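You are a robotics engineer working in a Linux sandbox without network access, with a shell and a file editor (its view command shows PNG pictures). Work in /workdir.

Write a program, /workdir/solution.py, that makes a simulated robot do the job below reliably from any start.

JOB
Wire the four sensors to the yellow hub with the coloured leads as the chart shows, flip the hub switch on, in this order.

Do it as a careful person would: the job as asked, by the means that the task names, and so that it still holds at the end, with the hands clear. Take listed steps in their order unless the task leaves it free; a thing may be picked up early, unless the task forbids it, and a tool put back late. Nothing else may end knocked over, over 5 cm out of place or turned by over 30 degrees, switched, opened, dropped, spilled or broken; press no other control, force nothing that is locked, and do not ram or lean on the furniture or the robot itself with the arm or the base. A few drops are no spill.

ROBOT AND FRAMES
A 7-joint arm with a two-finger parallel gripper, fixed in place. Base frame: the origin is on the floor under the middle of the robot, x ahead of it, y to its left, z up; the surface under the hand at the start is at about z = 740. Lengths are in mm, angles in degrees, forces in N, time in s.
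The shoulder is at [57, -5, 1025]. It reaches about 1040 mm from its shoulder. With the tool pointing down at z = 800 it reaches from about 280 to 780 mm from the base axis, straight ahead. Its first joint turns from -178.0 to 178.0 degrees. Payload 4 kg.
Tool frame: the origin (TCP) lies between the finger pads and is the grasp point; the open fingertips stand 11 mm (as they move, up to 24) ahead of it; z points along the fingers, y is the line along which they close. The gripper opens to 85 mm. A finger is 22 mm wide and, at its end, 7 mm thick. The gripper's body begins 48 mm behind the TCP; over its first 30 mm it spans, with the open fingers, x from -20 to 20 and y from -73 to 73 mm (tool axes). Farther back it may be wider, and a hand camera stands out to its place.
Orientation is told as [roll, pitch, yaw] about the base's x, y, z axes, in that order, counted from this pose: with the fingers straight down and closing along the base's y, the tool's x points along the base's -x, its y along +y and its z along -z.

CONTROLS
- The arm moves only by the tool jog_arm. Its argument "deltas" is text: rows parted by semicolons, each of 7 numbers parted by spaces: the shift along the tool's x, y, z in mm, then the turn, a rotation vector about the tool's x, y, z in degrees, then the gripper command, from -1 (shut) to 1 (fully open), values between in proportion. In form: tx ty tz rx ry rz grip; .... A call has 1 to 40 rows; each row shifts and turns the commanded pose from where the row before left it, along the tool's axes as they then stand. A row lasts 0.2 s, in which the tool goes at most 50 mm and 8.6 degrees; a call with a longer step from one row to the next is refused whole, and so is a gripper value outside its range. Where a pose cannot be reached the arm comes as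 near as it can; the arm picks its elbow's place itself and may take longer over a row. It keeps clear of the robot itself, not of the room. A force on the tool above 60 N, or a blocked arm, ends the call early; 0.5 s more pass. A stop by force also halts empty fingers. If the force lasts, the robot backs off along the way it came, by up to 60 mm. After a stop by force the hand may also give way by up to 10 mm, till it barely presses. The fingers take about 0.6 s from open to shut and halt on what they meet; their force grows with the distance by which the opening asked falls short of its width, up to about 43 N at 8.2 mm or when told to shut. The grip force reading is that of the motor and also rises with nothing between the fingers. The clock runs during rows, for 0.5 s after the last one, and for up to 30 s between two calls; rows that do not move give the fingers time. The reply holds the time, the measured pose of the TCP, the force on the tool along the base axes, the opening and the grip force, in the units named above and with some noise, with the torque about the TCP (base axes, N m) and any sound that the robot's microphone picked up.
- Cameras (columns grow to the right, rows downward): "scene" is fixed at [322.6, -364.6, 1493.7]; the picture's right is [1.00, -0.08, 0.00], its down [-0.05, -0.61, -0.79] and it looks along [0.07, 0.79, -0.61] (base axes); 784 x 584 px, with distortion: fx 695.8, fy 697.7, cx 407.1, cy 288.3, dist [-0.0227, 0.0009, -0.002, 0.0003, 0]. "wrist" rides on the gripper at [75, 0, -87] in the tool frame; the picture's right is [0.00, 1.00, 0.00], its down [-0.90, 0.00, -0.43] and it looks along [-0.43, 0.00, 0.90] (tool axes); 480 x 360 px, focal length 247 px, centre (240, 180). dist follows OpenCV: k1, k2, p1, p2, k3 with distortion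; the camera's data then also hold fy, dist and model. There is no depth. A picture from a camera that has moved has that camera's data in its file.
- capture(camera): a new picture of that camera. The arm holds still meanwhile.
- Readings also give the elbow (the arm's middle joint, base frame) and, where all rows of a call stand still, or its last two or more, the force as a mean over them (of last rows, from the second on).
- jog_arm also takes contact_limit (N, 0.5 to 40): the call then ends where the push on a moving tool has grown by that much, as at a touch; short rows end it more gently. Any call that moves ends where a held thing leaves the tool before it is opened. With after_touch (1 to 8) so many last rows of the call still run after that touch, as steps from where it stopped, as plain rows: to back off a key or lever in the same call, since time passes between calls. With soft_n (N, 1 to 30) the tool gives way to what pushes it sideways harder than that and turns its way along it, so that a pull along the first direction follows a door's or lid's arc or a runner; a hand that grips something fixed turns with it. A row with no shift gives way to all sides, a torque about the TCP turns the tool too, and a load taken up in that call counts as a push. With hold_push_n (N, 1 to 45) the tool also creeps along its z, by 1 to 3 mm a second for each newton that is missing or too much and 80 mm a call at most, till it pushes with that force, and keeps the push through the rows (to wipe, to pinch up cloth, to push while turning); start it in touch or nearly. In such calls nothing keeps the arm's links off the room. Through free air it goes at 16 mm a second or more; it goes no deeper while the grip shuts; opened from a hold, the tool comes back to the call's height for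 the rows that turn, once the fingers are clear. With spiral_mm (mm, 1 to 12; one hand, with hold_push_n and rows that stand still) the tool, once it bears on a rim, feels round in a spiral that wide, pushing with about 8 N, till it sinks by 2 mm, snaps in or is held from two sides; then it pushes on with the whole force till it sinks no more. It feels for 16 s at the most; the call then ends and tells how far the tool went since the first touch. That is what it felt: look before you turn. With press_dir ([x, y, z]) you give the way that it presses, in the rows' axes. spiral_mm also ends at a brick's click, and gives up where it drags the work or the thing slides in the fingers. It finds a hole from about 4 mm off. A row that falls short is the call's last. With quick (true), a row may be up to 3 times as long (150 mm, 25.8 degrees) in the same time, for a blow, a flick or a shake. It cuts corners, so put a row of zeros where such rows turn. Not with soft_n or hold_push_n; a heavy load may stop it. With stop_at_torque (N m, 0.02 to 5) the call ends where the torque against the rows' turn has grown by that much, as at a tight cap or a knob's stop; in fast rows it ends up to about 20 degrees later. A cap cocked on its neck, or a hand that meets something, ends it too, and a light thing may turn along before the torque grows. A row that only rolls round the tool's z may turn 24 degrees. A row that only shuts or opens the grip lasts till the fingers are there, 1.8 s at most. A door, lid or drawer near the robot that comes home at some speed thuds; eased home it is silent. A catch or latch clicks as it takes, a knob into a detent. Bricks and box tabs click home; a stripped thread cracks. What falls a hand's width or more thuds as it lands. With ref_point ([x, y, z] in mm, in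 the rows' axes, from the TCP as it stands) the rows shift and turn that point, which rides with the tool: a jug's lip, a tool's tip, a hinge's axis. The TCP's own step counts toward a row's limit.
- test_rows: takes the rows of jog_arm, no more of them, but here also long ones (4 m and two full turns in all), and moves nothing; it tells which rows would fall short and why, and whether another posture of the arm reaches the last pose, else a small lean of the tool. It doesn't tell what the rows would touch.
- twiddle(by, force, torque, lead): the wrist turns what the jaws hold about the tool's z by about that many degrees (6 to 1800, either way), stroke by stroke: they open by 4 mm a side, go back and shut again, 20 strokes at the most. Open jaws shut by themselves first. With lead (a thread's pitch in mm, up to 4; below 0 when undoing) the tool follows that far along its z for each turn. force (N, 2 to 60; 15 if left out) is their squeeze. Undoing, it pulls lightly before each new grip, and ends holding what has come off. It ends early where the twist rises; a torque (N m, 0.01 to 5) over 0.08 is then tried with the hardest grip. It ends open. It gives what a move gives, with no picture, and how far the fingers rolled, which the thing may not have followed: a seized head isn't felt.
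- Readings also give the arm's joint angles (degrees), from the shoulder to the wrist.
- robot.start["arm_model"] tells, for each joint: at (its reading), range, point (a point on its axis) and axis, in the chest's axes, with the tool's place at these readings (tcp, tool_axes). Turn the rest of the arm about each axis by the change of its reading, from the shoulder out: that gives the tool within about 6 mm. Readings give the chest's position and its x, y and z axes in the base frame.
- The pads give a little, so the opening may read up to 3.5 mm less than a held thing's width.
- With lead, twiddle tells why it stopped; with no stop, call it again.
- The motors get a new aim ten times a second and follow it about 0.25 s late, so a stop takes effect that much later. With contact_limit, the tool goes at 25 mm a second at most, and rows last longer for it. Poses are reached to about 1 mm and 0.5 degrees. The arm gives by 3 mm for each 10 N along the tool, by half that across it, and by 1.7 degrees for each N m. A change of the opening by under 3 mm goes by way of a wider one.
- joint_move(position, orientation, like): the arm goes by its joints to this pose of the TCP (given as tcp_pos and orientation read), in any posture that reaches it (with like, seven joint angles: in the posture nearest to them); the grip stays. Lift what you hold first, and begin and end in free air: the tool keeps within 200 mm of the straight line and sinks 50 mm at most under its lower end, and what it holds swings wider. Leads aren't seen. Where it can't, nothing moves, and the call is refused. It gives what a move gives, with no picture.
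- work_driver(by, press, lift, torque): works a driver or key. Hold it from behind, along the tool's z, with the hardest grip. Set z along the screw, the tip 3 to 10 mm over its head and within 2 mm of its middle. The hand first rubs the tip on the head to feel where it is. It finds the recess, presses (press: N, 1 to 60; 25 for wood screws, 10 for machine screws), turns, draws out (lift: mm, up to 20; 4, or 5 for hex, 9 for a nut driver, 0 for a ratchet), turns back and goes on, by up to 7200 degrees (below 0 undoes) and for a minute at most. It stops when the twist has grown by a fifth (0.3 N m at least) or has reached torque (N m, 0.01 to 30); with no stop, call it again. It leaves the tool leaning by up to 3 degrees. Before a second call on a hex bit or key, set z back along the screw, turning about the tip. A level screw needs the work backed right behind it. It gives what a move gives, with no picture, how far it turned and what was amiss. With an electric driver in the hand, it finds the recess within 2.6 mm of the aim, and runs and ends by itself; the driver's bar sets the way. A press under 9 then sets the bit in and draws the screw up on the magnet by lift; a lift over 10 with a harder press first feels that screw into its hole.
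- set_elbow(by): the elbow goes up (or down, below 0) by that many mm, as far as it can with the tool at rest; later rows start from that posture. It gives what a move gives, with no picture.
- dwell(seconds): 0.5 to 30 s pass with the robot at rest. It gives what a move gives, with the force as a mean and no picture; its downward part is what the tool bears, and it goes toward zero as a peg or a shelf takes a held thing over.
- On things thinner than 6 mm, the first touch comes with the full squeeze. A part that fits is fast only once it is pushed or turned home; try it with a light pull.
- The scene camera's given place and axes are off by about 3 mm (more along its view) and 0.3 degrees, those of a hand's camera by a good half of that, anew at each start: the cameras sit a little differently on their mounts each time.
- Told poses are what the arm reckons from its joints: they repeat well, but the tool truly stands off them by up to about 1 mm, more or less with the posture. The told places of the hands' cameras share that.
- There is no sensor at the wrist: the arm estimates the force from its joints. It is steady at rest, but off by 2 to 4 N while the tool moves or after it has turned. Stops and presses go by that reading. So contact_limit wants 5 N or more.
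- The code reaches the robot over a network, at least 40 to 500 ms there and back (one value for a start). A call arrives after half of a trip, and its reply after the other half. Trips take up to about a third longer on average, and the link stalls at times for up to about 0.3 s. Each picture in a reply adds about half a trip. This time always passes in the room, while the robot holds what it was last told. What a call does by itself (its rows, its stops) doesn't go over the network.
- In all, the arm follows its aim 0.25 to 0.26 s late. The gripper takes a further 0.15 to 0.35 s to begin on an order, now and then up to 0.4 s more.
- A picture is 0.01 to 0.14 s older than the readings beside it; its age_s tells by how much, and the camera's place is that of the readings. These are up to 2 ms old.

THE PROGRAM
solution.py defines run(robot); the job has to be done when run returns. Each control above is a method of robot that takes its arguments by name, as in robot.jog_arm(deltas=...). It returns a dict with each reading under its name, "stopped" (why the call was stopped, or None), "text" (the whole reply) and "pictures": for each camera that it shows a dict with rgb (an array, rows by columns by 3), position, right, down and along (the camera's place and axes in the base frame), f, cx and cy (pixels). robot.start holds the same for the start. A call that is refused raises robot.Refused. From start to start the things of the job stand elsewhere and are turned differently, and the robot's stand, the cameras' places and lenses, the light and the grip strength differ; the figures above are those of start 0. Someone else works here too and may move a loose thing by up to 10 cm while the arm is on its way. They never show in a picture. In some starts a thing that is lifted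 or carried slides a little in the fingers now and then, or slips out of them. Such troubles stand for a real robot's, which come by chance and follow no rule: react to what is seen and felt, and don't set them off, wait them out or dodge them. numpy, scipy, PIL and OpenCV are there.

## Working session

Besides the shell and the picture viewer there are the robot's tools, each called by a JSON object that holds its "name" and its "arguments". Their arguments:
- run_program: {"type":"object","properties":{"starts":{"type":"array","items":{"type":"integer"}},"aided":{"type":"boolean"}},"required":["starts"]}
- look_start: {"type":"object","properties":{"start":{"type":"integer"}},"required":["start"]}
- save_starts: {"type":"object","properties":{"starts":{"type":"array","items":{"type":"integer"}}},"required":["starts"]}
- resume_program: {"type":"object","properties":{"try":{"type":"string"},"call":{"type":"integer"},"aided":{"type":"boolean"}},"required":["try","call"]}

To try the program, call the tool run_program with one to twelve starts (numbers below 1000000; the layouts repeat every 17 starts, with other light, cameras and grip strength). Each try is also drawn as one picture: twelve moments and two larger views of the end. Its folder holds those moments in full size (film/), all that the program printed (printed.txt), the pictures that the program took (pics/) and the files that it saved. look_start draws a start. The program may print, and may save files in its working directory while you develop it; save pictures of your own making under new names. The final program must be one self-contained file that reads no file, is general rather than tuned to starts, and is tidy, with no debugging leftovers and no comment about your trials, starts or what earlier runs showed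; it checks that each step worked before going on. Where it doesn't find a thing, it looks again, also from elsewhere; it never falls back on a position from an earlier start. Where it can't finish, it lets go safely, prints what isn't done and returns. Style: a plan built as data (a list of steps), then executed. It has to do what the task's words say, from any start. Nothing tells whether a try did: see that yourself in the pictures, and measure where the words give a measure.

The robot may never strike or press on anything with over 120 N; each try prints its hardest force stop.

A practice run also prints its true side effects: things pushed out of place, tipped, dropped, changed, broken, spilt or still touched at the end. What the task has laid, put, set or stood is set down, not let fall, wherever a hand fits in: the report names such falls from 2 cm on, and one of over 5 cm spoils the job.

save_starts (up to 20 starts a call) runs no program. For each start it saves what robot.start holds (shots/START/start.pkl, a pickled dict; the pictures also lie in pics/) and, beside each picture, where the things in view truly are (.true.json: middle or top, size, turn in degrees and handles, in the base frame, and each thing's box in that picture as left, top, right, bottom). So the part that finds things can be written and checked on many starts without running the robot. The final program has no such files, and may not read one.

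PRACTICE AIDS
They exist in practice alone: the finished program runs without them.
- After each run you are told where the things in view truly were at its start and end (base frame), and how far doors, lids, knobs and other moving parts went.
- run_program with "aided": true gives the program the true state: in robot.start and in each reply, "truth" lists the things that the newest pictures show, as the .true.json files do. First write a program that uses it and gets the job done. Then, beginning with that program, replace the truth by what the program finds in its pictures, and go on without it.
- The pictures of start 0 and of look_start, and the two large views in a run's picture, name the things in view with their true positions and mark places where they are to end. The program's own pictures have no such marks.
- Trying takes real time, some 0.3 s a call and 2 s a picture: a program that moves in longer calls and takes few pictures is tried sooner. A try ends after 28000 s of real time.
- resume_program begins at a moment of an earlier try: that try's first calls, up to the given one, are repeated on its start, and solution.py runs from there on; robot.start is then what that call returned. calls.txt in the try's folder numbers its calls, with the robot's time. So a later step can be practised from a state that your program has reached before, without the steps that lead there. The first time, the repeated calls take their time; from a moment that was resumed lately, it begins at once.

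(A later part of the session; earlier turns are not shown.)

```bash
cd /workdir && ls && wc -l src/*.py && cat build.sh && cat runs/009_start0/log.txt | head -150
```

```text
base.py
build.sh
geo.py
lib.py
mont.py
pics
runs
shots
solution.py
src
start0
t1.py
t2.py
t3.py
t4.py
t5.py
v
vw.py
  158 src/a_head.py
   88 src/b_rig.py
   47 src/c_chart.py
  225 src/d_leads.py
  103 src/d_plan.py
   97 src/e_arm.py
  277 src/f_job.py
   70 src/z_debug.py
 1065 total
#!/bin/bash
cd /workdir; cat src/a_head.py src/b_rig.py src/c_chart.py src/d_leads.py src/d_plan.py src/e_arm.py src/f_job.py > lib.py
if [ "$1" = clean ]; then cp lib.py solution.py; else cat lib.py src/z_debug.py > solution.py; fi
python3 -c "import lib"
    jog#8 t17.5 [ -89.1 -150.2  109.8] r[ -0.2 -25.1   0.1] F[ 0.  -0.8 -0.2] Mz-0.13 w85.2 []  
    jog#10 t19.1 [ -79.2 -206.9   80. ] r[-0.1 -0.5  0.1] F[-0.1 -0.4 -0.8] Mz-0.15 w85.2 []  
    jog#12 t21.0 [-89.5 -60.2 110. ] r[  0.  -10.2 -35. ] F[ 0.2 -1.3 -0.3] Mz-0.02 w85.2 []  
    jog#14 t22.9 [-79.9   0.   79.4] r[ 0.1 -0.4  0.2] F[ 0.2 -1.3  0. ] Mz0.04 w85.2 []  
    jog#16 t24.7 [-89.9  60.8 109.9] r[ -0.5 -10.   34.9] F[ 1.6 -3.1  1. ] Mz-0.08 w85.2 []  
    jog#18 t26.7 [-79.3 207.5  79.6] r[-0.2 -0.2  0.1] F[-1.  -1.2  0.9] Mz-0.01 w85.2 []  
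    jog#20 t28.4 [-89.8 150.4 109.9] r[  0.1 -25.1   0.1] F[ 1.5 -1.  -0.8] Mz-0.26 w85.2 []  
calib [453.5 453.5 738.8] 44.97 [-2.2 -1.5  0.8]
scan#24 yel[-108.8  244.2    7. ] y-9 p0 q0.73 | yel[-117.9  190.8    7. ] y-10 p0 q0.73 | blu[-81.4  74.5   7. ] y8 p0 q0.78 | blu[-74.5  20.6   7. ] y7 p0 q0.78 | bla[-167.2  -39.4    7. ] y20 p0 q0.86 | bla[-148.5  -90.1    7. ] y20 p0 q0.82 | ora[-109.3 -165.1    7. ] y7 p0 q0.65 | ora[-103.3 -218.7    7. ] y6 p0 q0.62
    jog#29 t39.0 [-90.7 -50.   45.8] r[ 0.   0.2 -0.3] F[ 1.  -2.7  1.8] Mz-0.14 w13.6 []  
    jog#30 t40.4 [-90.2 -50.3  29.2] r[ 0.   0.1 -0.3] F[-1.3  0.4 -0.7] Mz0.0 w13.6 ['contact_limit']  
    jog#31 t43.2 [-90.4 -50.4  25.4] r[ 0.   0.2 -0.3] F[ 0.6  0.3 -0.1] Mz0.09 w13.6 ['contact_limit']  stopped in row 11: the force on the tool changed by as much as was asked; the commanded pose now lies on the row's line, as far along as the tool got
table 1.18
    jog#33 t46.8 [-160.9  129.9   45.7] r[-0.1 -0.1  0.1] F[-0.2  0.8 -1.7] Mz0.08 w13.6 []  
    jog#34 t48.2 [-160.7  129.8   28.5] r[-0.1 -0.1  0.1] F[-0.1 -0.7  1.4] Mz-0.09 w13.6 ['contact_limit']  
    jog#35 t50.6 [-160.7  129.8   25.5] r[-0.1 -0.1  0.1] F[-0.8 -0.2  0.3] Mz-0.02 w13.6 ['contact_limit']  stopped in row 9: the force on the tool changed by as much as was asked; the commanded pose now lies on the row's line, as far along as the tool got
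table 1.28
calib [453.5 453.5 740.1] 44.97 [-2.2 -1.  -0. ]
scan#53 yel[-117.6  190.9    7. ] y-10 p0 q0.72 | yel[-108.6  244.3    7. ] y-9 p0 q0.69 | blu[-80.5  74.4   7. ] y8 p0 q0.79 | blu[-73.8  20.6   7. ] y7 p0 q0.78 | bla[-166.5  -39.2    7. ] y21 p0 q0.87 | bla[-148.   -90.1    7. ] y19 p0 q0.82 | ora[-108.5 -165.1    7. ] y6 p0 q0.65 | ora[-102.7 -218.6    7. ] y6 p0 q0.62
  moves [(-0.1, 'ora', -218, 'TOP', 0), (0.5, 'yel', 244, 'LOW', 0), (4.8, 'blu', 74, 'MID', 1), (5.2, 'ora', -165, '6', 1), (7.2, 'yel', 190, '3', 1), (7.6, 'bla', -90, 'HIGH', 1), (7.9, 'blu', 20, '5', 2)]
HANDLE#57 ora[-102.7 -218.6    7. ] y6 p0 q0.62 -> TOP
scan#59 blu[-74.2  21.5   7. ] y8 p0 q0.77 | blu[-195.6  -16.9    7. ] y8 p0 q0.45 | bla[-149.2  -91.9   11.5] y20 p7 q0.70 | bla[-165.3  -45.2    7. ] y13 p0 q0.65 | ora[-102.7 -218.4    7. ] y6 p0 q0.87 | ora[-108.5 -164.6    7. ] y7 p0 q0.86
  take ora[-102.7 -218.4    7. ] y6 p0 q0.87 open 28 cost 0.3 [-106.7 -218.8   25.5] lean -0 T[-108.1 -165.5    6.9] y6 t90 T[-102.4 -219.2    6.9] y6 t90
    jog#64 t80.1 [-106.7 -219.    80.1] r[-0.1  0.2  5.8] F[ 2.7  1.3 -0.7] Mz0.08 w27.5 []  
    jog#66 t83.1 [-106.6 -219.2   25. ] r[-0.1  0.2  5.8] F[ 0.8 -1.3 -0.8] Mz-0.07 w27.5 ['contact_limit']  
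    jog#67 t84.5 [-106.6 -219.2   25. ] r[-0.1  0.2  5.8] F[ 0.7 -1.4 -0.7] Mz-0.07 w13.9 []  
  view#68 in hand T[-108.1 -165.5    6.9] y6 t90 T[-103.1 -218.5    6.9] y6 t90
    jog#69 t87.1 [ -72.2 -235.1   63.7] r[-0.1  0.1 -0.1] F[-2.3 -0.3  0.4] Mz0.16 w13.9 []  
  view#70 in hand T[-108.1 -165.5    6.9] y6 t90 T[ -67.8 -235.5   45.9] y0 t90
  insert TOP held [-4.  0. 18.]
    jog#71 t88.4 [ -60.9 -235.4   63.7] r[-0.1  0.1 -0.1] F[-2.5 -1.3 -0.5] Mz0.35 w13.9 []  
    jog#72 t93.6 [ -46.4 -235.3   63.4] r[-0.   0.6  0. ] F[-0.1  0.7  0. ] Mz-0.35 w13.9 ['contact_limit'] snap stopped in row 23: the force on the tool changed by as much as was asked; the commanded pose now lies on the row's line, as far along as the tool got
    jog#73 t94.6 [ -46.4 -235.3   63.4] r[-0.   0.6  0. ] F[ 0.4  0.6 -0.3] Mz-0.35 w13.9 []  
  inserted True [ 0.4 -0.3 -0.6]
    jog#74 t95.9 [ -46.  -235.1   63.7] r[-0.   0.6  0. ] F[ 1.9  1.1 -0.6] Mz-0.34 w25.7 []  
scan#78 yel[-117.5  191.     7. ] y-10 p0 q0.73 | yel[-108.5  244.3    7. ] y-10 p0 q0.72 | blu[-73.8  20.7   7. ] y7 p0 q0.79 | blu[-80.5  74.6   7. ] y8 p0 q0.78 | bla[-166.3  -39.1    7. ] y21 p0 q0.87 | bla[-148.  -90.    7.] y19 p0 q0.83 | ora[-108.3 -164.6    7. ] y7 p0 q0.66
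  moves [(0.5, 'yel', 244, 'LOW', 0), (4.8, 'blu', 74, 'MID', 1), (4.8, 'ora', -164, '6', 1), (5.3, 'bla', -90, 'HIGH', 1), (7.9, 'blu', 20, '5', 2), (8.7, 'yel', 190, '3', 1), (8.8, 'blu', 20, 'MID', 1)]
HANDLE#83 yel[-108.5  244.3    7. ] y-10 p0 q0.72 -> LOW
scan#85 yel[-108.3  243.7    7. ] y-10 p0 q0.95 | yel[-117.6  190.4    7. ] y-10 p0 q0.93 | blu[-81.   74.1   7. ] y9 p0 q0.78 | blu[-74.   20.3   7. ] y8 p0 q0.73 | bla[-32.3 511.9   7. ] y-146 p0 q0.43
  take yel[-108.3  243.7    7. ] y-10 p0 q0.95 open 28 cost 0.5 [-112.3  244.4   25.5] lean -0 T[-109.1  243.9    6.9] y-10 t90 T[-117.5  190.2    6.9] y-10 t90
    jog#90 t113.0 [-112.9  244.2   80.7] r[-0.  -0.1 -9.4] F[ 1.8  1.3 -0.1] Mz-0.29 w28.1 []  
    jog#92 t116.2 [-112.1  244.4   25.9] r[-0.  -0.1 -9.4] F[-0.4 -0.3 -0.1] Mz0.02 w28.1 ['contact_limit']  
    jog#93 t117.5 [-112.   244.3   25.9] r[-0.  -0.1 -9.4] F[-0.3 -0.   0.1] Mz0.0 w13.9 []  
  view#94 in hand T[-108.4  244.6    6.9] y-9 t90 T[-117.5  190.2    6.9] y-10 t90
    jog#95 t120.2 [-72.2 235.2  64.9] r[ 0.  -0.1  0.1] F[-1.8 -0.8  1.5] Mz-0.05 w13.9 []  
  view#96 in hand T[-68.1 235.4  45.9] y0 t90 T[-116.8  189.5    6.9] y-7 t90
  insert LOW held [-3.7  0.  18.9]
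    jog#97 t121.4 [-61.  235.   65.1] r[ 0.  -0.1  0.1] F[-2.  -2.1  0.7] Mz-0.08 w13.9 []  
    jog#98 t126.9 [-46.5 234.5  64.2] r[-0.4  0.3  0.2] F[-1.4  2.3 -0.4] Mz0.13 w13.6 ['contact_limit'] snap stopped in row 25: the force on the tool changed by as much as was asked; the commanded pose now lies on the row's line, as far along as the tool got
    jog#99 t127.9 [-46.5 234.5  64.1] r[-0.1  0.1  0.1] F[-2.4  1.4 -1.1] Mz0.09 w13.6 []  
  inserted True [ 0.2 -0.5 -0.8]
    jog#100 t129.2 [-45.9 234.8  65.6] r[ 0.1 -0.1  0. ] F[0.9 2.1 0.8] Mz0.11 w25.7 []  
scan#105 yel[-115.4  189.1    7. ] y-5 p0 q0.75 | blu[-80.7  74.5   7. ] y8 p0 q0.78 | blu[-74.   20.8   7. ] y7 p0 q0.78 | bla[-166.4  -39.2    7. ] y21 p0 q0.88 | bla[-148.  -90.    7.] y20 p0 q0.82 | ora[-108.3 -164.7    7. ] y6 p0 q0.65
  moves [(4.7, 'ora', -164, '6', 1), (4.8, 'blu', 74, 'MID', 1), (5.3, 'bla', -90, 'HIGH', 1), (7.4, 'yel', 189, '3', 1), (8.0, 'blu', 20, '5', 2), (8.8, 'blu', 20, 'MID', 1), (9.7, 'bla', -39, 'HIGH', 1)]
HANDLE#109 bla[-148.  -90.    7.] y20 p0 q0.82 -> None
scan#111 yel[-119.8  178.4   14.8] y-11 p7 q0.52 | blu[-74.2  21.2   7. ] y7 p0 q0.87 | blu[-80.9  75.1   7. ] y8 p0 q0.76 | bla[-147.6  -89.9    7. ] y20 p0 q0.95 | bla[-166.7  -39.1    7. ] y22 p0 q0.91 | ora[-108.  -164.6    7. ] y7 p0 q0.83
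  take bla[-147.6  -89.9    7. ] y20 p0 q0.95 open 28 cost 0.4 [-151.3  -91.3   25.5] lean -0 T[-166.2  -39.7    6.9] y20 t90 T[-147.8  -90.6    6.9] y20 t90
    jog#116 t146.7 [-150.7  -91.    79.9] r[ 0.2 -0.2 20.1] F[ 1.9  0.4 -0.5] Mz0.04 w28.4 []  
    jog#118 t149.7 [-150.7  -90.5   24.6] r[ 0.2 -0.2 20.1] F[-1.9  0.2  0.3] Mz-0.07 w28.4 ['contact_limit']  
    jog#119 t150.6 [-150.6  -90.6   24.9] r[ 0.2 -0.2 20.1] F[-2.1  0.1 -0.1] Mz-0.04 w28.4 []  
    jog#120 t152.2 [-150.5  -90.7   24.9] r[ 0.2 -0.2 20.1] F[-2.1  0.2 -0.2] Mz-0.06 w13.6 []  
  park at [-115. -280.    7.]
    jog#121 t157.4 [-117.5 -279.8   63.2] r[-0.1 -0.3  0.1] F[-1.9 -0.5  0.5] Mz-0.05 w13.6 []  
    jog#122 t159.7 [-118.2 -279.6   25.1] r[-0.1 -0.3  0.1] F[-1.6  1.  -0.2] Mz0.09 w13.6 ['contact_limit']  
    jog#123 t161.2 [-118.2 -279.8   25.3] r[-0.1 -0.3  0.1] F[-1.7  0.7 -0.4] Mz0.12 w25.7 []  
scan#126 yel[-115.1  189.3    7. ] y-5 p0 q0.74 | blu[-80.8  74.6   7. ] y8 p0 q0.78 | blu[-73.8  20.8   7. ] y7 p0 q0.77 | bla[-166.2  -41.4    7. ] y43 p0 q0.88 | bla[-116.1 -278.6    7. ] y-4 p0 q0.76 | ora[-108.4 -164.6    7. ] y7 p0 q0.65
  moves [(-0.3, 'ora', -164, '6', 0), (4.5, 'blu', 20, '5', 1), (4.8, 'blu', 74, 'MID', 1), (5.6, 'bla', -278, 'HIGH', 1), (6.6, 'yel', 189, '3', 1), (8.8, 'blu', 20, 'MID', 1), (8.9, 'blu', 74, '5', 1)]
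HANDLE#130 ora[-108.4 -164.6    7. ] y7 p0 q0.65 -> 6
scan#132 blu[-74.   21.3   7. ] y7 p0 q0.82 | blu[-80.2  74.8   7. ] y6 p0 q0.77 | bla[-115.5 -279.1    7. ] y-5 p0 q0.84 | bla[-166.8  -40.8    7. ] y46 p0 q0.79 | ora[-108.3 -164.5    7. ] y7 p0 q0.87
  take ora[-108.3 -164.5    7. ] y7 p0 q0.87 open 28 cost 0.2 [-112.3 -165.    25.5] lean -0 T[-108.1 -164.1    6.9] y6 t90 T[ -43.  -234.8   44.9] y0 t89
    jog#137 t178.0 [-112.2 -164.    80.2] r[-0.   0.1  6.9] F[-1.4  1.8 -1.3] Mz0.19 w27.5 []  
    jog#139 t181.0 [-112.2 -164.5   25.2] r[0.  0.1 7. ] F[ 1.7 -0.3  3.1] Mz-0.1 w27.5 ['contact_limit']  
    jog#140 t182.4 [-112.2 -164.5   25.3] r[0.  0.1 7. ] F[1.7 0.1 3.1] Mz-0.11 w13.9 []  
  view#141 in hand T[-108.1 -164.1    6.9] y7 t90 T[ -43.  -234.8   44.9] y0 t89
    jog#142 t185.7 [-71.6 -99.9  63.4] r[0.  0.1 0.2] F[1.8 0.1 1.7] Mz-0.17 w13.9 []  
  view#143 in hand T[-67.9 -99.7  44.9] y0 t90 T[ -43.  -234.8   44.9] y0 t89
  insert 6 held [-3.9 -0.  18.3]
    jog#144 t186.9 [-61.1 -99.4  63.6] r[0.  0.1 0.2] F[1.1 0.9 0.8] Mz-0.13 w13.9 []  
    jog#145 t192.3 [ -46.3 -100.2   63.5] r[-0.2  0.5  0.1] F[-4.7 -2.6  0.2] Mz-0.14 w13.9 ['contact_limit'] snap stopped in row 24: the force on the tool changed by as much as was asked; the commanded pose now lies on the row's line, as far along as the tool got
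    jog#146 t193.2 [ -46.4 -100.3   63.4] r[0.  0.2 0. ] F[-3.7 -2.2  0.7] Mz-0.14 w13.9 []  
  inserted True [ 0.4 -0.3 -0.9]
    jog#147 t194.4 [-45.6 -99.6  63.2] r[0.  0.2 0. ] F[-1.2 -1.2  0. ] Mz-0.06 w25.7 []  
scan#151 yel[-115.   189.1    7. ] y-5 p0 q0.73 | blu[-73.8  20.8   7. ] y7 p0 q0.79 | blu[-80.7  74.7   7. ] y8 p0 q0.78 | bla[-166.1  -41.8    7. ] y43 p0 q0.88 | bla[-117.7 -277.5    7. ] y-11 p0 q0.81
  moves [(0.3, 'bla', -277, 'HIGH', 0), (4.5, 'blu', 20, '5', 1), (4.8, 'blu', 74, 'MID', 1), (5.6, 'bla', -41, 'HIGH', 0), (7.8, 'yel', 189, '3', 1), (8.8, 'blu', 20, 'MID', 1), (8.9, 'blu', 74, '5', 1)]
HANDLE#155 bla[-117.7 -277.5    7. ] y-11 p0 q0.81 -> HIGH
scan#158 bla[-117.3 -278.     7. ] y-10 p0 q0.90 | bla[-166.6  -40.8    7. ] y48 p0 q0.71
  take bla[-117.3 -278.     7. ] y-10 p0 q0.90 open 28 cost 0.7 [-121.2 -277.3   25.5] lean -0 T[-166.2  -41.1    6.9] y43 t90 T[-117.2 -277.9    6.9] y-10 t90
    jog#163 t211.9 [-121.3 -277.    80.1] r[ -0.2   0.  -10.5] F[-0.5 -1.8 -0.3] Mz0.07 w28.1 []  
    jog#165 t215.0 [-121.3 -277.2   24.9] r[ -0.2   0.  -10.5] F[1.3 0.9 0.7] Mz0.04 w28.1 ['contact_limit']  
    jog#166 t216.6 [-121.4 -277.3   24.9] r[ -0.2   0.  -10.5] F[1.2 0.8 0.6] Mz0.03 w13.9 []  
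  view#167 in hand T[-166.2  -41.1    6.9] y43 t90 T[-117.2 -277.9    6.9] y-11 t90
    jog#168 t221.4 [ -72.3 -179.8   63.3] r[-0.1  0.  -0.2] F[ 0.8 -0.9 -0.7] Mz-0.08 w13.9 []  
  view#169 in hand T[-166.2  -41.1    6.9] y41 t90 T[ -67.8 -180.3   44.9] y0 t90
  insert HIGH held [-4.2  0.  17.9]
    jog#170 t222.7 [ -61.3 -180.2   63.4] r[-0.1  0.  -0.2] F[ 0.1 -2.2  0.3] Mz-0.1 w13.9 []  
    jog#171 t228.2 [ -46.8 -180.1   63.5] r[-0.1  0.4 -0.1] F[ 0.6  2.  -0.5] Mz-0.17 w13.6 ['contact_limit'] snap stopped in row 25: the force on the tool changed by as much as was asked; the commanded pose now lies on the row's line, as far along as the tool got
    jog#172 t229.1 [ -46.7 -180.    63.5] r[-0.1  0.4 -0.1] F[ 0.9  1.9 -0.8] Mz-0.17 w13.6 []  
  inserted True [ 0.4 -0.1 -0.4]
    jog#173 t230.5 [ -46.2 -180.    63.5] r[-0.2  0.  -0.1] F[ 3.   2.3 -0.3] Mz-0.09 w25.7 []  
scan#177 yel[-115.2  189.2    7. ] y-4 p0 q0.74 | blu[-73.9  20.6   7. ] y7 p0 q0.79 | blu[-80.5  74.7   7. ] y8 p0 q0.78 | bla[-166.7  -41.4    7. ] y42 p0 q0.89
  moves [(4.5, 'blu', 20, '5', 1), (4.8, 'blu', 74, 'MID', 1), (7.7, 'yel', 189, '3', 1), (8.8, 'blu', 20, 'MID', 1), (8.9, 'blu', 74, '5', 1), (10.6, 'bla', -41, '2', 2)]
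HANDLE#181 bla[-166.7  -41.4    7. ] y42 p0 q0.89 -> None
scan#183 yel[-114.8  188.     7. ] y-7 p0 q0.68 | blu[-73.4  20.8   7. ] y7 p0 q0.91 | blu[-80.2  74.9   7. ] y8 p0 q0.87 | bla[-166.3  -41.1    7. ] y41 p0 q0.93
  take bla[-166.3  -41.1    7. ] y41 p0 q0.93 open 28 cost 0.4 [-169.3  -43.7   25.5] lean -0 T[-166.2  -41.1    6.9] y41 t90 T[ -42.4 -180.3   44.9] y0 t90
    jog#188 t247.6 [-168.9  -43.4   80.2] r[-0.  -0.3 41.1] F[ 0.6  1.7 -1.4] Mz-0.02 w28.1 []  
    jog#190 t250.7 [-168.7  -43.5   25.3] r[-0.  -0.3 41.1] F[-0.4 -0.4  2.8] Mz-0.1 w28.1 ['contact_limit']  
    jog#191 t252.0 [-168.7  -43.5   25.9] r[-0.  -0.3 41.1] F[ 0.3 -0.1  2.5] Mz-0.08 w13.9 []  
  park at [-160.  110.    7.]
    jog#192 t256.2 [-162.   110.3   65.3] r[ 0.1 -0.4  0. ] F[-0.6 -0.9  1.5] Mz-0.1 w13.9 []  
    jog#193 t257.0 [-161.9  110.2   65.4] r[ 0.1 -0.4  0. ] F[-0.7 -0.8  1.5] Mz-0.08 w13.9 []  
    jog#194 t259.3 [-164.   110.7   26.7] r[ 0.1 -0.4  0. ] F[0.6 1.8 0.1] Mz0.06 w13.9 ['contact_limit']  
    jog#195 t260.7 [-163.9  110.6   26.9] r[ 0.1 -0.4  0. ] F[0.4 1.4 0.2] Mz0.04 w24.8 []  
scan#198 yel[-114.9  189.1    7. ] y-5 p0 q0.74 | blu[-73.4  20.6   7. ] y7 p0 q0.78 | blu[-80.7  74.4   7. ] y9 p0 q0.78 | bla[-136.6   92.8    7. ] y56 p0 q0.81
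  moves [(-0.5, 'blu', 20, '5', 0), (3.9, 'blu', 74, '5', 0), (4.8, 'blu', 74, 'MID', 1), (6.9, 'yel', 189, '3', 1), (8.8, 'blu', 20, 'MID', 1), (10.2, 'bla', 92, '2', 2)]
HANDLE#202 blu[-73.4  20.6   7. ] y7 p0 q0.78 -> 5
scan#205 yel[-115.4  189.3    7. ] y-4 p0 q0.80 | blu[-74.   20.5   7. ] y7 p0 q0.94 | blu[-81.1  74.5   7. ] y9 p0 q0.93 | bla[-137.1   92.8    7. ] y56 p0 q0.83
  take blu[-74.   20.5   7. ] y7 p0 q0.94 open 28 cost 0.4 [-77.9  20.   25.5] lean -0 T[-81.4  73.5   6.9] y8 t90 T[-75.   20.5   6.9] y7 t90
    jog#210 t277.6 [-77.7  19.5  80.7] r[-0.1  0.   6.5] F[ 1.3  1.7 -0.9] Mz0.08 w27.5 []  
    jog#212 t280.6 [-77.8  20.1  25.2] r[-0.1  0.   6.6] F[ 0.4 -1.8  0.5] Mz-0.11 w27.5 ['contact_limit']  
    jog#213 t282.0 [-77.7  20.2  25.3] r[-0.1  0.   6.6] F[-0.1 -1.8  0.9] Mz-0.11 w13.9 []  
  view#214 in hand T[-81.4  73.5   6.9] y8 t90 T[-74.3  21.2   6.9] y6 t90
    jog#215 t285.5 [-71.4 -60.1  64. ] r[-0.  -0.2  0.1] F[-2.4 -0.7  0.3] Mz-0.13 w13.9 []  
  view#216 in hand T[-81.4  73.5   6.9] y8 t90 T[-67.9 -60.1  45.9] y0 t90
  insert 5 held [-3.7 -0.  18.3]
    jog#217 t286.7 [-60.2 -60.3  64.1] r[-0.  -0.2  0. ] F[-3.6 -0.4 -0.7] Mz-0.03 w13.9 []  
    jog#218 t292.3 [-45.8 -60.3  63.7] r[-0.2  0.3  0.1] F[-0.6  0.8 -0.6] Mz-0.1 w13.6 ['contact_limit'] snap stopped in row 25: the force on the tool changed by as much as was asked; the commanded pose now lies on the row's line, as far along as the tool got
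    jog#219 t293.2 [-45.9 -60.3  63.7] r[0.1 0.1 0. ] F[-2.1 -0.6 -1.7] Mz-0.07 w13.6 []  
  inserted True [ 0.8 -0.3 -0.6]
    jog#220 t294.6 [-45.3 -60.   64.6] r[0.1 0.1 0. ] F[1.4 0.  0.9] Mz0.04 w25.7 []  
scan#225 yel[-114.8  189.2    7. ] y-5 p0 q0.75 | blu[-80.4  75.1   7. ] y9 p0 q0.78 | bla[-137.5   89.8    7. ] y57 p0 q0.81
  moves [(2.4, 'yel', 189, '3', 0), (4.3, 'blu', 75, 'MID', 1), (6.1, 'bla', 89, '2', 1)]
HANDLE#229 yel[-114.8  189.2    7. ] y-5 p0 q0.75 -> 3
scan#231 yel[-115.   188.7    7. ] y-5 p0 q0.95 | blu[-80.3  74.2   7. ] y9 p0 q0.84 | bla[-138.   90.    7.] y56 p0 q0.61
  take yel[-115.   188.7    7. ] y-5 p0 q0.95 open 28 cost 0.4 [-119.   189.    25.5] lean -0 T[-42.6 235.5  44.9] y0 t89 T[-115.4  189.5    6.9] y-4 t90
    jog#236 t311.5 [-119.3  189.1   80.1] r[ 0.1  0.1 -4.6] F[ 2.8 -0.1  1.8] Mz0.0 w28.4 []  
    jog#238 t314.6 [-119.2  189.2   24.9] r[ 0.1  0.1 -4.6] F[-1.3  0.4  0.2] Mz0.07 w28.4 ['contact_limit']  
    jog#239 t316.1 [-119.2  189.2   24.9] r[ 0.1  0.1 -4.6] F[-1.2  0.4 -0.4] Mz0.05 w13.9 []  
  view#240 in hand T[-42.6 235.5  44.9] y0 t89 T[-115.4  189.5    6.9] y-5 t90
    jog#241 t321.0 [-72.2  20.   63.3] r[0.1 0.3 0. ] F[-1.1 -0.5 -0.7] Mz-0.05 w13.9 []  
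  view#242 in hand T[-43.3 234.8  44.9] y0 t90 T[-68.6  19.8  44.9] y0 t89
  insert 3 held [-4.2 -0.  17.9]
    jog#243 t322.3 [-62.1  19.6  63.5] r[0.1 0.3 0. ] F[ 0.8 -0.3 -0.7] Mz-0.06 w13.9 []  
    jog#244 t327.9 [-46.6  19.6  63.3] r[-0.1  0.6  0.1] F[-0.7  0.6 -2.1] Mz-0.02 w13.9 ['contact_limit'] snap stopped in row 25: the force on the tool changed by as much as was asked; the commanded pose now lies on the row's line, as far along as the tool got
    jog#245 t328.8 [-46.7  19.6  63.2] r[0.1 0.3 0. ] F[-2.3 -0.  -1.3] Mz-0.06 w13.9 []  
  inserted True [ 0.4 -0.3 -0.7]
    jog#246 t330.2 [-46.1  19.4  63.7] r[0.1 0.3 0. ] F[ 1.3  0.2 -0.6] Mz-0.03 w25.7 []  
scan#250 blu[-80.4  75.1   7. ] y9 p0 q0.78 | bla[-137.3   89.9    7. ] y56 p0 q0.81
  moves [(-0.6, 'blu', 75, 'MID', 0), (5.8, 'bla', 89, '2', 1)]
HANDLE#254 blu[-80.4  75.1   7. ] y9 p0 q0.78 -> MID
scan#256 blu[-80.6  74.7   7. ] y8 p0 q0.95 | bla[-137.9   90.4    7. ] y59 p0 q0.83
```

```bash
cd /workdir && cat src/a_head.py src/b_rig.py
```

```text
"""Wire four sensors to the yellow hub as the chart shows, then switch the hub on.

Lengths are in mm, angles in degrees. Most of the work is done in the rig's frame: its origin
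is on the table under the hub switch, x points into the sockets, y to the left and z up.
"""
from dataclasses import dataclass, field

import cv2
import numpy as np
from scipy import ndimage
from scipy.optimize import least_squares, minimize
from scipy.spatial import cKDTree
from scipy.spatial.transform import Rotation

X, Y, Z = np.eye(3)

# The rig. Boxes are given by two opposite corners.
TABLE_Z = 740.0
FACE_X, SOCKET_Z = -27.0, 46.0
SENSORS = {"LOW": 235.0, "MID": 180.0, "HIGH": -180.0, "TOP": -235.0}
PORTS = {str(n): 140.0 - 40.0 * n for n in range(1, 7)}
SOCKETS = {**SENSORS, **PORTS}
RING_RADIUS, HOLE_RADIUS = 9.0, 3.3
HUB_TOP, KNOB_TOP = 80.0, 102.0
KNOB_OFF, KNOB_ON = 45.0, -45.0
RIG_BOXES = [((FACE_X, -124, 0), (31, 124, HUB_TOP)), ((-20, -20, HUB_TOP), (20, 20, KNOB_TOP)),
             ((18, -290, 0), (70, 290, 60))]
RIG_BOXES += [((FACE_X, y - 15, 27), (20, y + 15, 76)) for y in SENSORS.values()]

# The leads. Places along a plug count from its middle toward its pin.
COLOURS = ("yellow", "blue", "black", "orange")
PLUG_RADIUS, PLUG_HALF, PIN_LENGTH = 7.0, 26.0, 10.0
CABLE_RADIUS, CABLE_LENGTH = 2.0, 450.0
SEATED_X = FACE_X + PIN_LENGTH - PLUG_HALF

# The hand.
FULL_OPENING = 85.0
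CAMERA_ON_TOOL = np.array([75.0, 0.0, -87.0])
TOOL_DOWN = np.diag([-1.0, 1.0, -1.0])


class Trouble(Exception):
    """A step did not work."""


# ---------------------------------------------------------------- geometry

def vec(*values):
    return np.array(values, float)


def wrap(angle):
    return (angle + 180.0) % 360.0 - 180.0


def heading(yaw, pitch=0.0):
    """Axes whose x points toward `yaw`, raised by `pitch`."""
    cy, sy, cp, sp = (f(np.radians(a)) for a in (yaw, pitch) for f in (np.cos, np.sin))
    return np.array([[cy * cp, -sy, -cy * sp], [sy * cp, cy, -sy * sp], [sp, 0.0, cp]])


def tool_axes(yaw=0.0, lean=0.0):
    """Fingers down and the camera looking toward `yaw`; `lean` tips the wrist back."""
    return heading(yaw, lean) @ TOOL_DOWN


def grid(xs, ys, zs):
    return np.stack(np.meshgrid(xs, ys, zs, indexing="ij"), -1).reshape(-1, 3).astype(float)


def corners(box):
    return grid(*zip(*box))


@dataclass
class Pose:
    at: np.ndarray
    axes: np.ndarray

    def outward(self, points):
        return np.asarray(points) @ self.axes.T + self.at

    def inward(self, points):
        return (np.asarray(points) - self.at) @ self.axes

    def inverse(self):
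        return Pose(-self.at @ self.axes, self.axes.T)

    def shifted(self, by):
        return Pose(self.at + by, self.axes)

    def __matmul__(self, other):
        return Pose(self.outward(other.at), self.axes @ other.axes)


BASE = Pose(np.zeros(3), np.eye(3))


def hand_at(x, y, z, yaw=0.0, lean=0.0):
    return Pose(vec(x, y, z), tool_axes(yaw, lean))


def socket_place(name):
    return vec(FACE_X, SOCKETS[name], SOCKET_Z)


class View:
    """A picture with its camera, placed in a given frame and corrected for its mount."""

    def __init__(self, picture, frame=BASE, mount=BASE):
        told = Pose(np.array(picture["position"], float),
                    np.column_stack([picture[key] for key in ("right", "down", "along")]))
        self.camera = frame.inverse() @ told @ mount
        self.rgb = picture["rgb"]
        self.focal = vec(picture["f"], picture.get("fy", picture["f"]))
        self.centre = vec(picture["cx"], picture["cy"]) - 0.5
        self.radial = np.asarray(picture.get("dist", (0.0, 0.0)))[:2]

    def project(self, points):
        local = self.camera.inward(points)
        flat = local[..., :2] / np.maximum(local[..., 2:], 1.0)
        if self.radial.any():
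            flat = flat * self._swell(flat)
        return flat * self.focal + self.centre

    def _swell(self, flat):
        r2 = np.minimum((flat ** 2).sum(-1, keepdims=True), 2.0)
        return 1.0 + self.radial[0] * r2 + self.radial[1] * r2 ** 2

    def rays(self, pixels):
        flat = (np.asarray(pixels, float) - self.centre) / self.focal
        flat = flat / self._swell(flat)
        return np.concatenate([flat, np.ones_like(flat[..., :1])], -1) @ self.camera.axes.T

    def at_height(self, pixels, z):
        rays = self.rays(pixels)
        return self.camera.at + rays * ((z - self.camera.at[2]) / rays[..., 2])[..., None]

    def sample(self, image, points):
        """The values of `image` where a list or table of points appears; zero outside it."""
        pixels = self.project(points).astype(np.float32)
        table = pixels if pixels.ndim == 3 else pixels[None]
        values = cv2.remap(image, table, None, cv2.INTER_LINEAR)
        return values if pixels.ndim == 3 else values[0]


def ramp(values, low, high):
    return np.clip((values - low) / (high - low), 0.0, 1.0).astype(np.float32)


def polish(score, start, steps):
    """Climbs `score` from `start`; gives the best arguments and their score."""
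    simplex = np.vstack([start, start + np.diag(steps)])
    best = minimize(lambda v: -score(v), start, method="Nelder-Mead",
                    options={"initial_simplex": simplex, "xatol": 0.05, "fatol": 1e-4, "maxfev": 300})
    return best.x, -best.fun


# ---------------------------------------------------------------- seeing the rig

def yellow_and_red(rgb):
    r, g, b = cv2.split(cv2.GaussianBlur(rgb.astype(np.float32), (0, 0), 0.8))
    warmth = (r - b) / (r + 12.0)
    hue = (g - b) / np.maximum(r - b, 1.0)
    return ramp(warmth, 0.35, 0.55) * ramp(hue, 0.5, 0.65), ramp(warmth, 0.25, 0.45) * ramp(hue, 0.22, 0.12)


def find_rig(view):
    """The rig's rough frame, from the hub's yellow lid and the red knob and sensor windows."""
    yellow, red = yellow_and_red(view.rgb)
    red_marks = np.array([(0, 0, KNOB_TOP - 6)] + [(-6, y, 76) for y in SENSORS.values()], float)
    lid = grid((-20, 0, 22), (-116, -100, -60, -40, 40, 60, 80, 100, 116), [HUB_TOP])
    around = np.vstack([grid((-20, 0, 20), (-175, 175), [HUB_TOP]),
                        grid([42], np.linspace(-110, 110, 8), [HUB_TOP]),
                        grid([FACE_X - 12], np.linspace(-110, 110, 8), [0])])
    front = grid([FACE_X], np.linspace(-115, 115, 8), [14])
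    hub = np.vstack([lid, front])
    soft_red = cv2.GaussianBlur(cv2.dilate(red, np.ones((3, 3))), (0, 0), 2.0)
    soft_yellow = cv2.GaussianBlur(yellow, (0, 0), 1.5)

    def frame_of(guess):
        return Pose(vec(guess[0], guess[1], TABLE_Z), heading(guess[2]))

    def score(guess):
        frame = frame_of(guess)
        return (view.sample(soft_yellow, frame.outward(hub)).mean()
                - view.sample(soft_yellow, frame.outward(around)).mean()
                + view.sample(soft_red, frame.outward(red_marks)).mean())

    _, _, stats, middles = cv2.connectedComponentsWithStats((red > 0.4).astype(np.uint8))
    guesses = []
    for blob in 1 + np.argsort(-stats[1:, cv2.CC_STAT_AREA])[:25]:
        for mark in red_marks:
            place = view.at_height(middles[blob], TABLE_Z + mark[2])
            if np.hypot(*place[:2]) < 1100:
                outward = np.degrees(np.arctan2(place[1], place[0]))
                guesses += [vec(*(place - heading(yaw) @ mark)[:2], yaw) for yaw in outward + np.arange(-84, 85, 3)]
    if not guesses:
        return None
    best, quality = polish(score, max(guesses, key=score), (4, 4, 2))
    return frame_of(best) if quality > 1.15 else None


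def find_ring(view, place, reach):
    """The pixel of the socket ring within `reach` of `place` on the rig's face, or None."""
    if np.dot(place - view.camera.at, X) < 0.3 * np.linalg.norm(place - view.camera.at):
        return None
    step, half = 0.4, 30
    offsets = step * np.arange(-half - int(reach / step), half + int(reach / step) + 1)
    patch = place + offsets[None, :, None] * Y + offsets[:, None, None] * Z
    radius = step * np.hypot(*np.mgrid[-half:half + 1, -half:half + 1])
    ring = cv2.GaussianBlur(((radius > HOLE_RADIUS) & (radius < RING_RADIUS)).astype(np.float32), (0, 0), 2.0)
    match = cv2.matchTemplate(view.sample(view.rgb[..., 2].astype(np.float32), patch), ring, cv2.TM_CCOEFF_NORMED)
    row, column = np.unravel_index(match.argmax(), match.shape)
    if match.max() < 0.75 or not (0 < row < len(match) - 1 and 0 < column < len(match) - 1):
        return None
    up, left = (offsets[half + i] + step * 0.5 * (a - c) / min(a - 2 * b + c, -1e-6) for i, (a, b, c) in
                ((row, match[row - 1:row + 2, column]), (column, match[row, column - 1:column + 2])))
    return view.project(place + left * Y + up * Z)


def calibrate(pictures, rough, height_doubt):
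    """Fits the rig's frame and the hand camera's mount to the socket rings in several pictures."""
    def unpack(values):
        return (rough @ Pose(values[:3], heading(values[3])),
                Pose(values[4:7], Rotation.from_rotvec(values[7:], degrees=True).as_matrix()))

    def misses(values, sightings):
        return np.concatenate([View(picture, *unpack(values)).project(place) - pixel
                               for picture, place, pixel in sightings])

    spread = vec(30, 30, height_doubt, 5, 2, 2, 3, 0.2, 0.2, 0.2)
    values = np.zeros(10)
    for reach in (17, 8, 3):
        sightings = [(picture, place, find_ring(View(picture, *unpack(values)), place, reach))
                     for picture in pictures for place in map(socket_place, SOCKETS)]
        sightings = [sighting for sighting in sightings if sighting[2] is not None]
        if len(sightings) < 2 * len(pictures):
            raise Trouble("too few sockets are seen")
        values = least_squares(lambda v: np.concatenate([misses(v, sightings) / 0.5, v / spread]),
                               values, loss="soft_l1").x
    if np.median(np.abs(misses(values, sightings))) > 0.8:
        raise Trouble("the sockets seen do not fit the rig")
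    return unpack(values)
```

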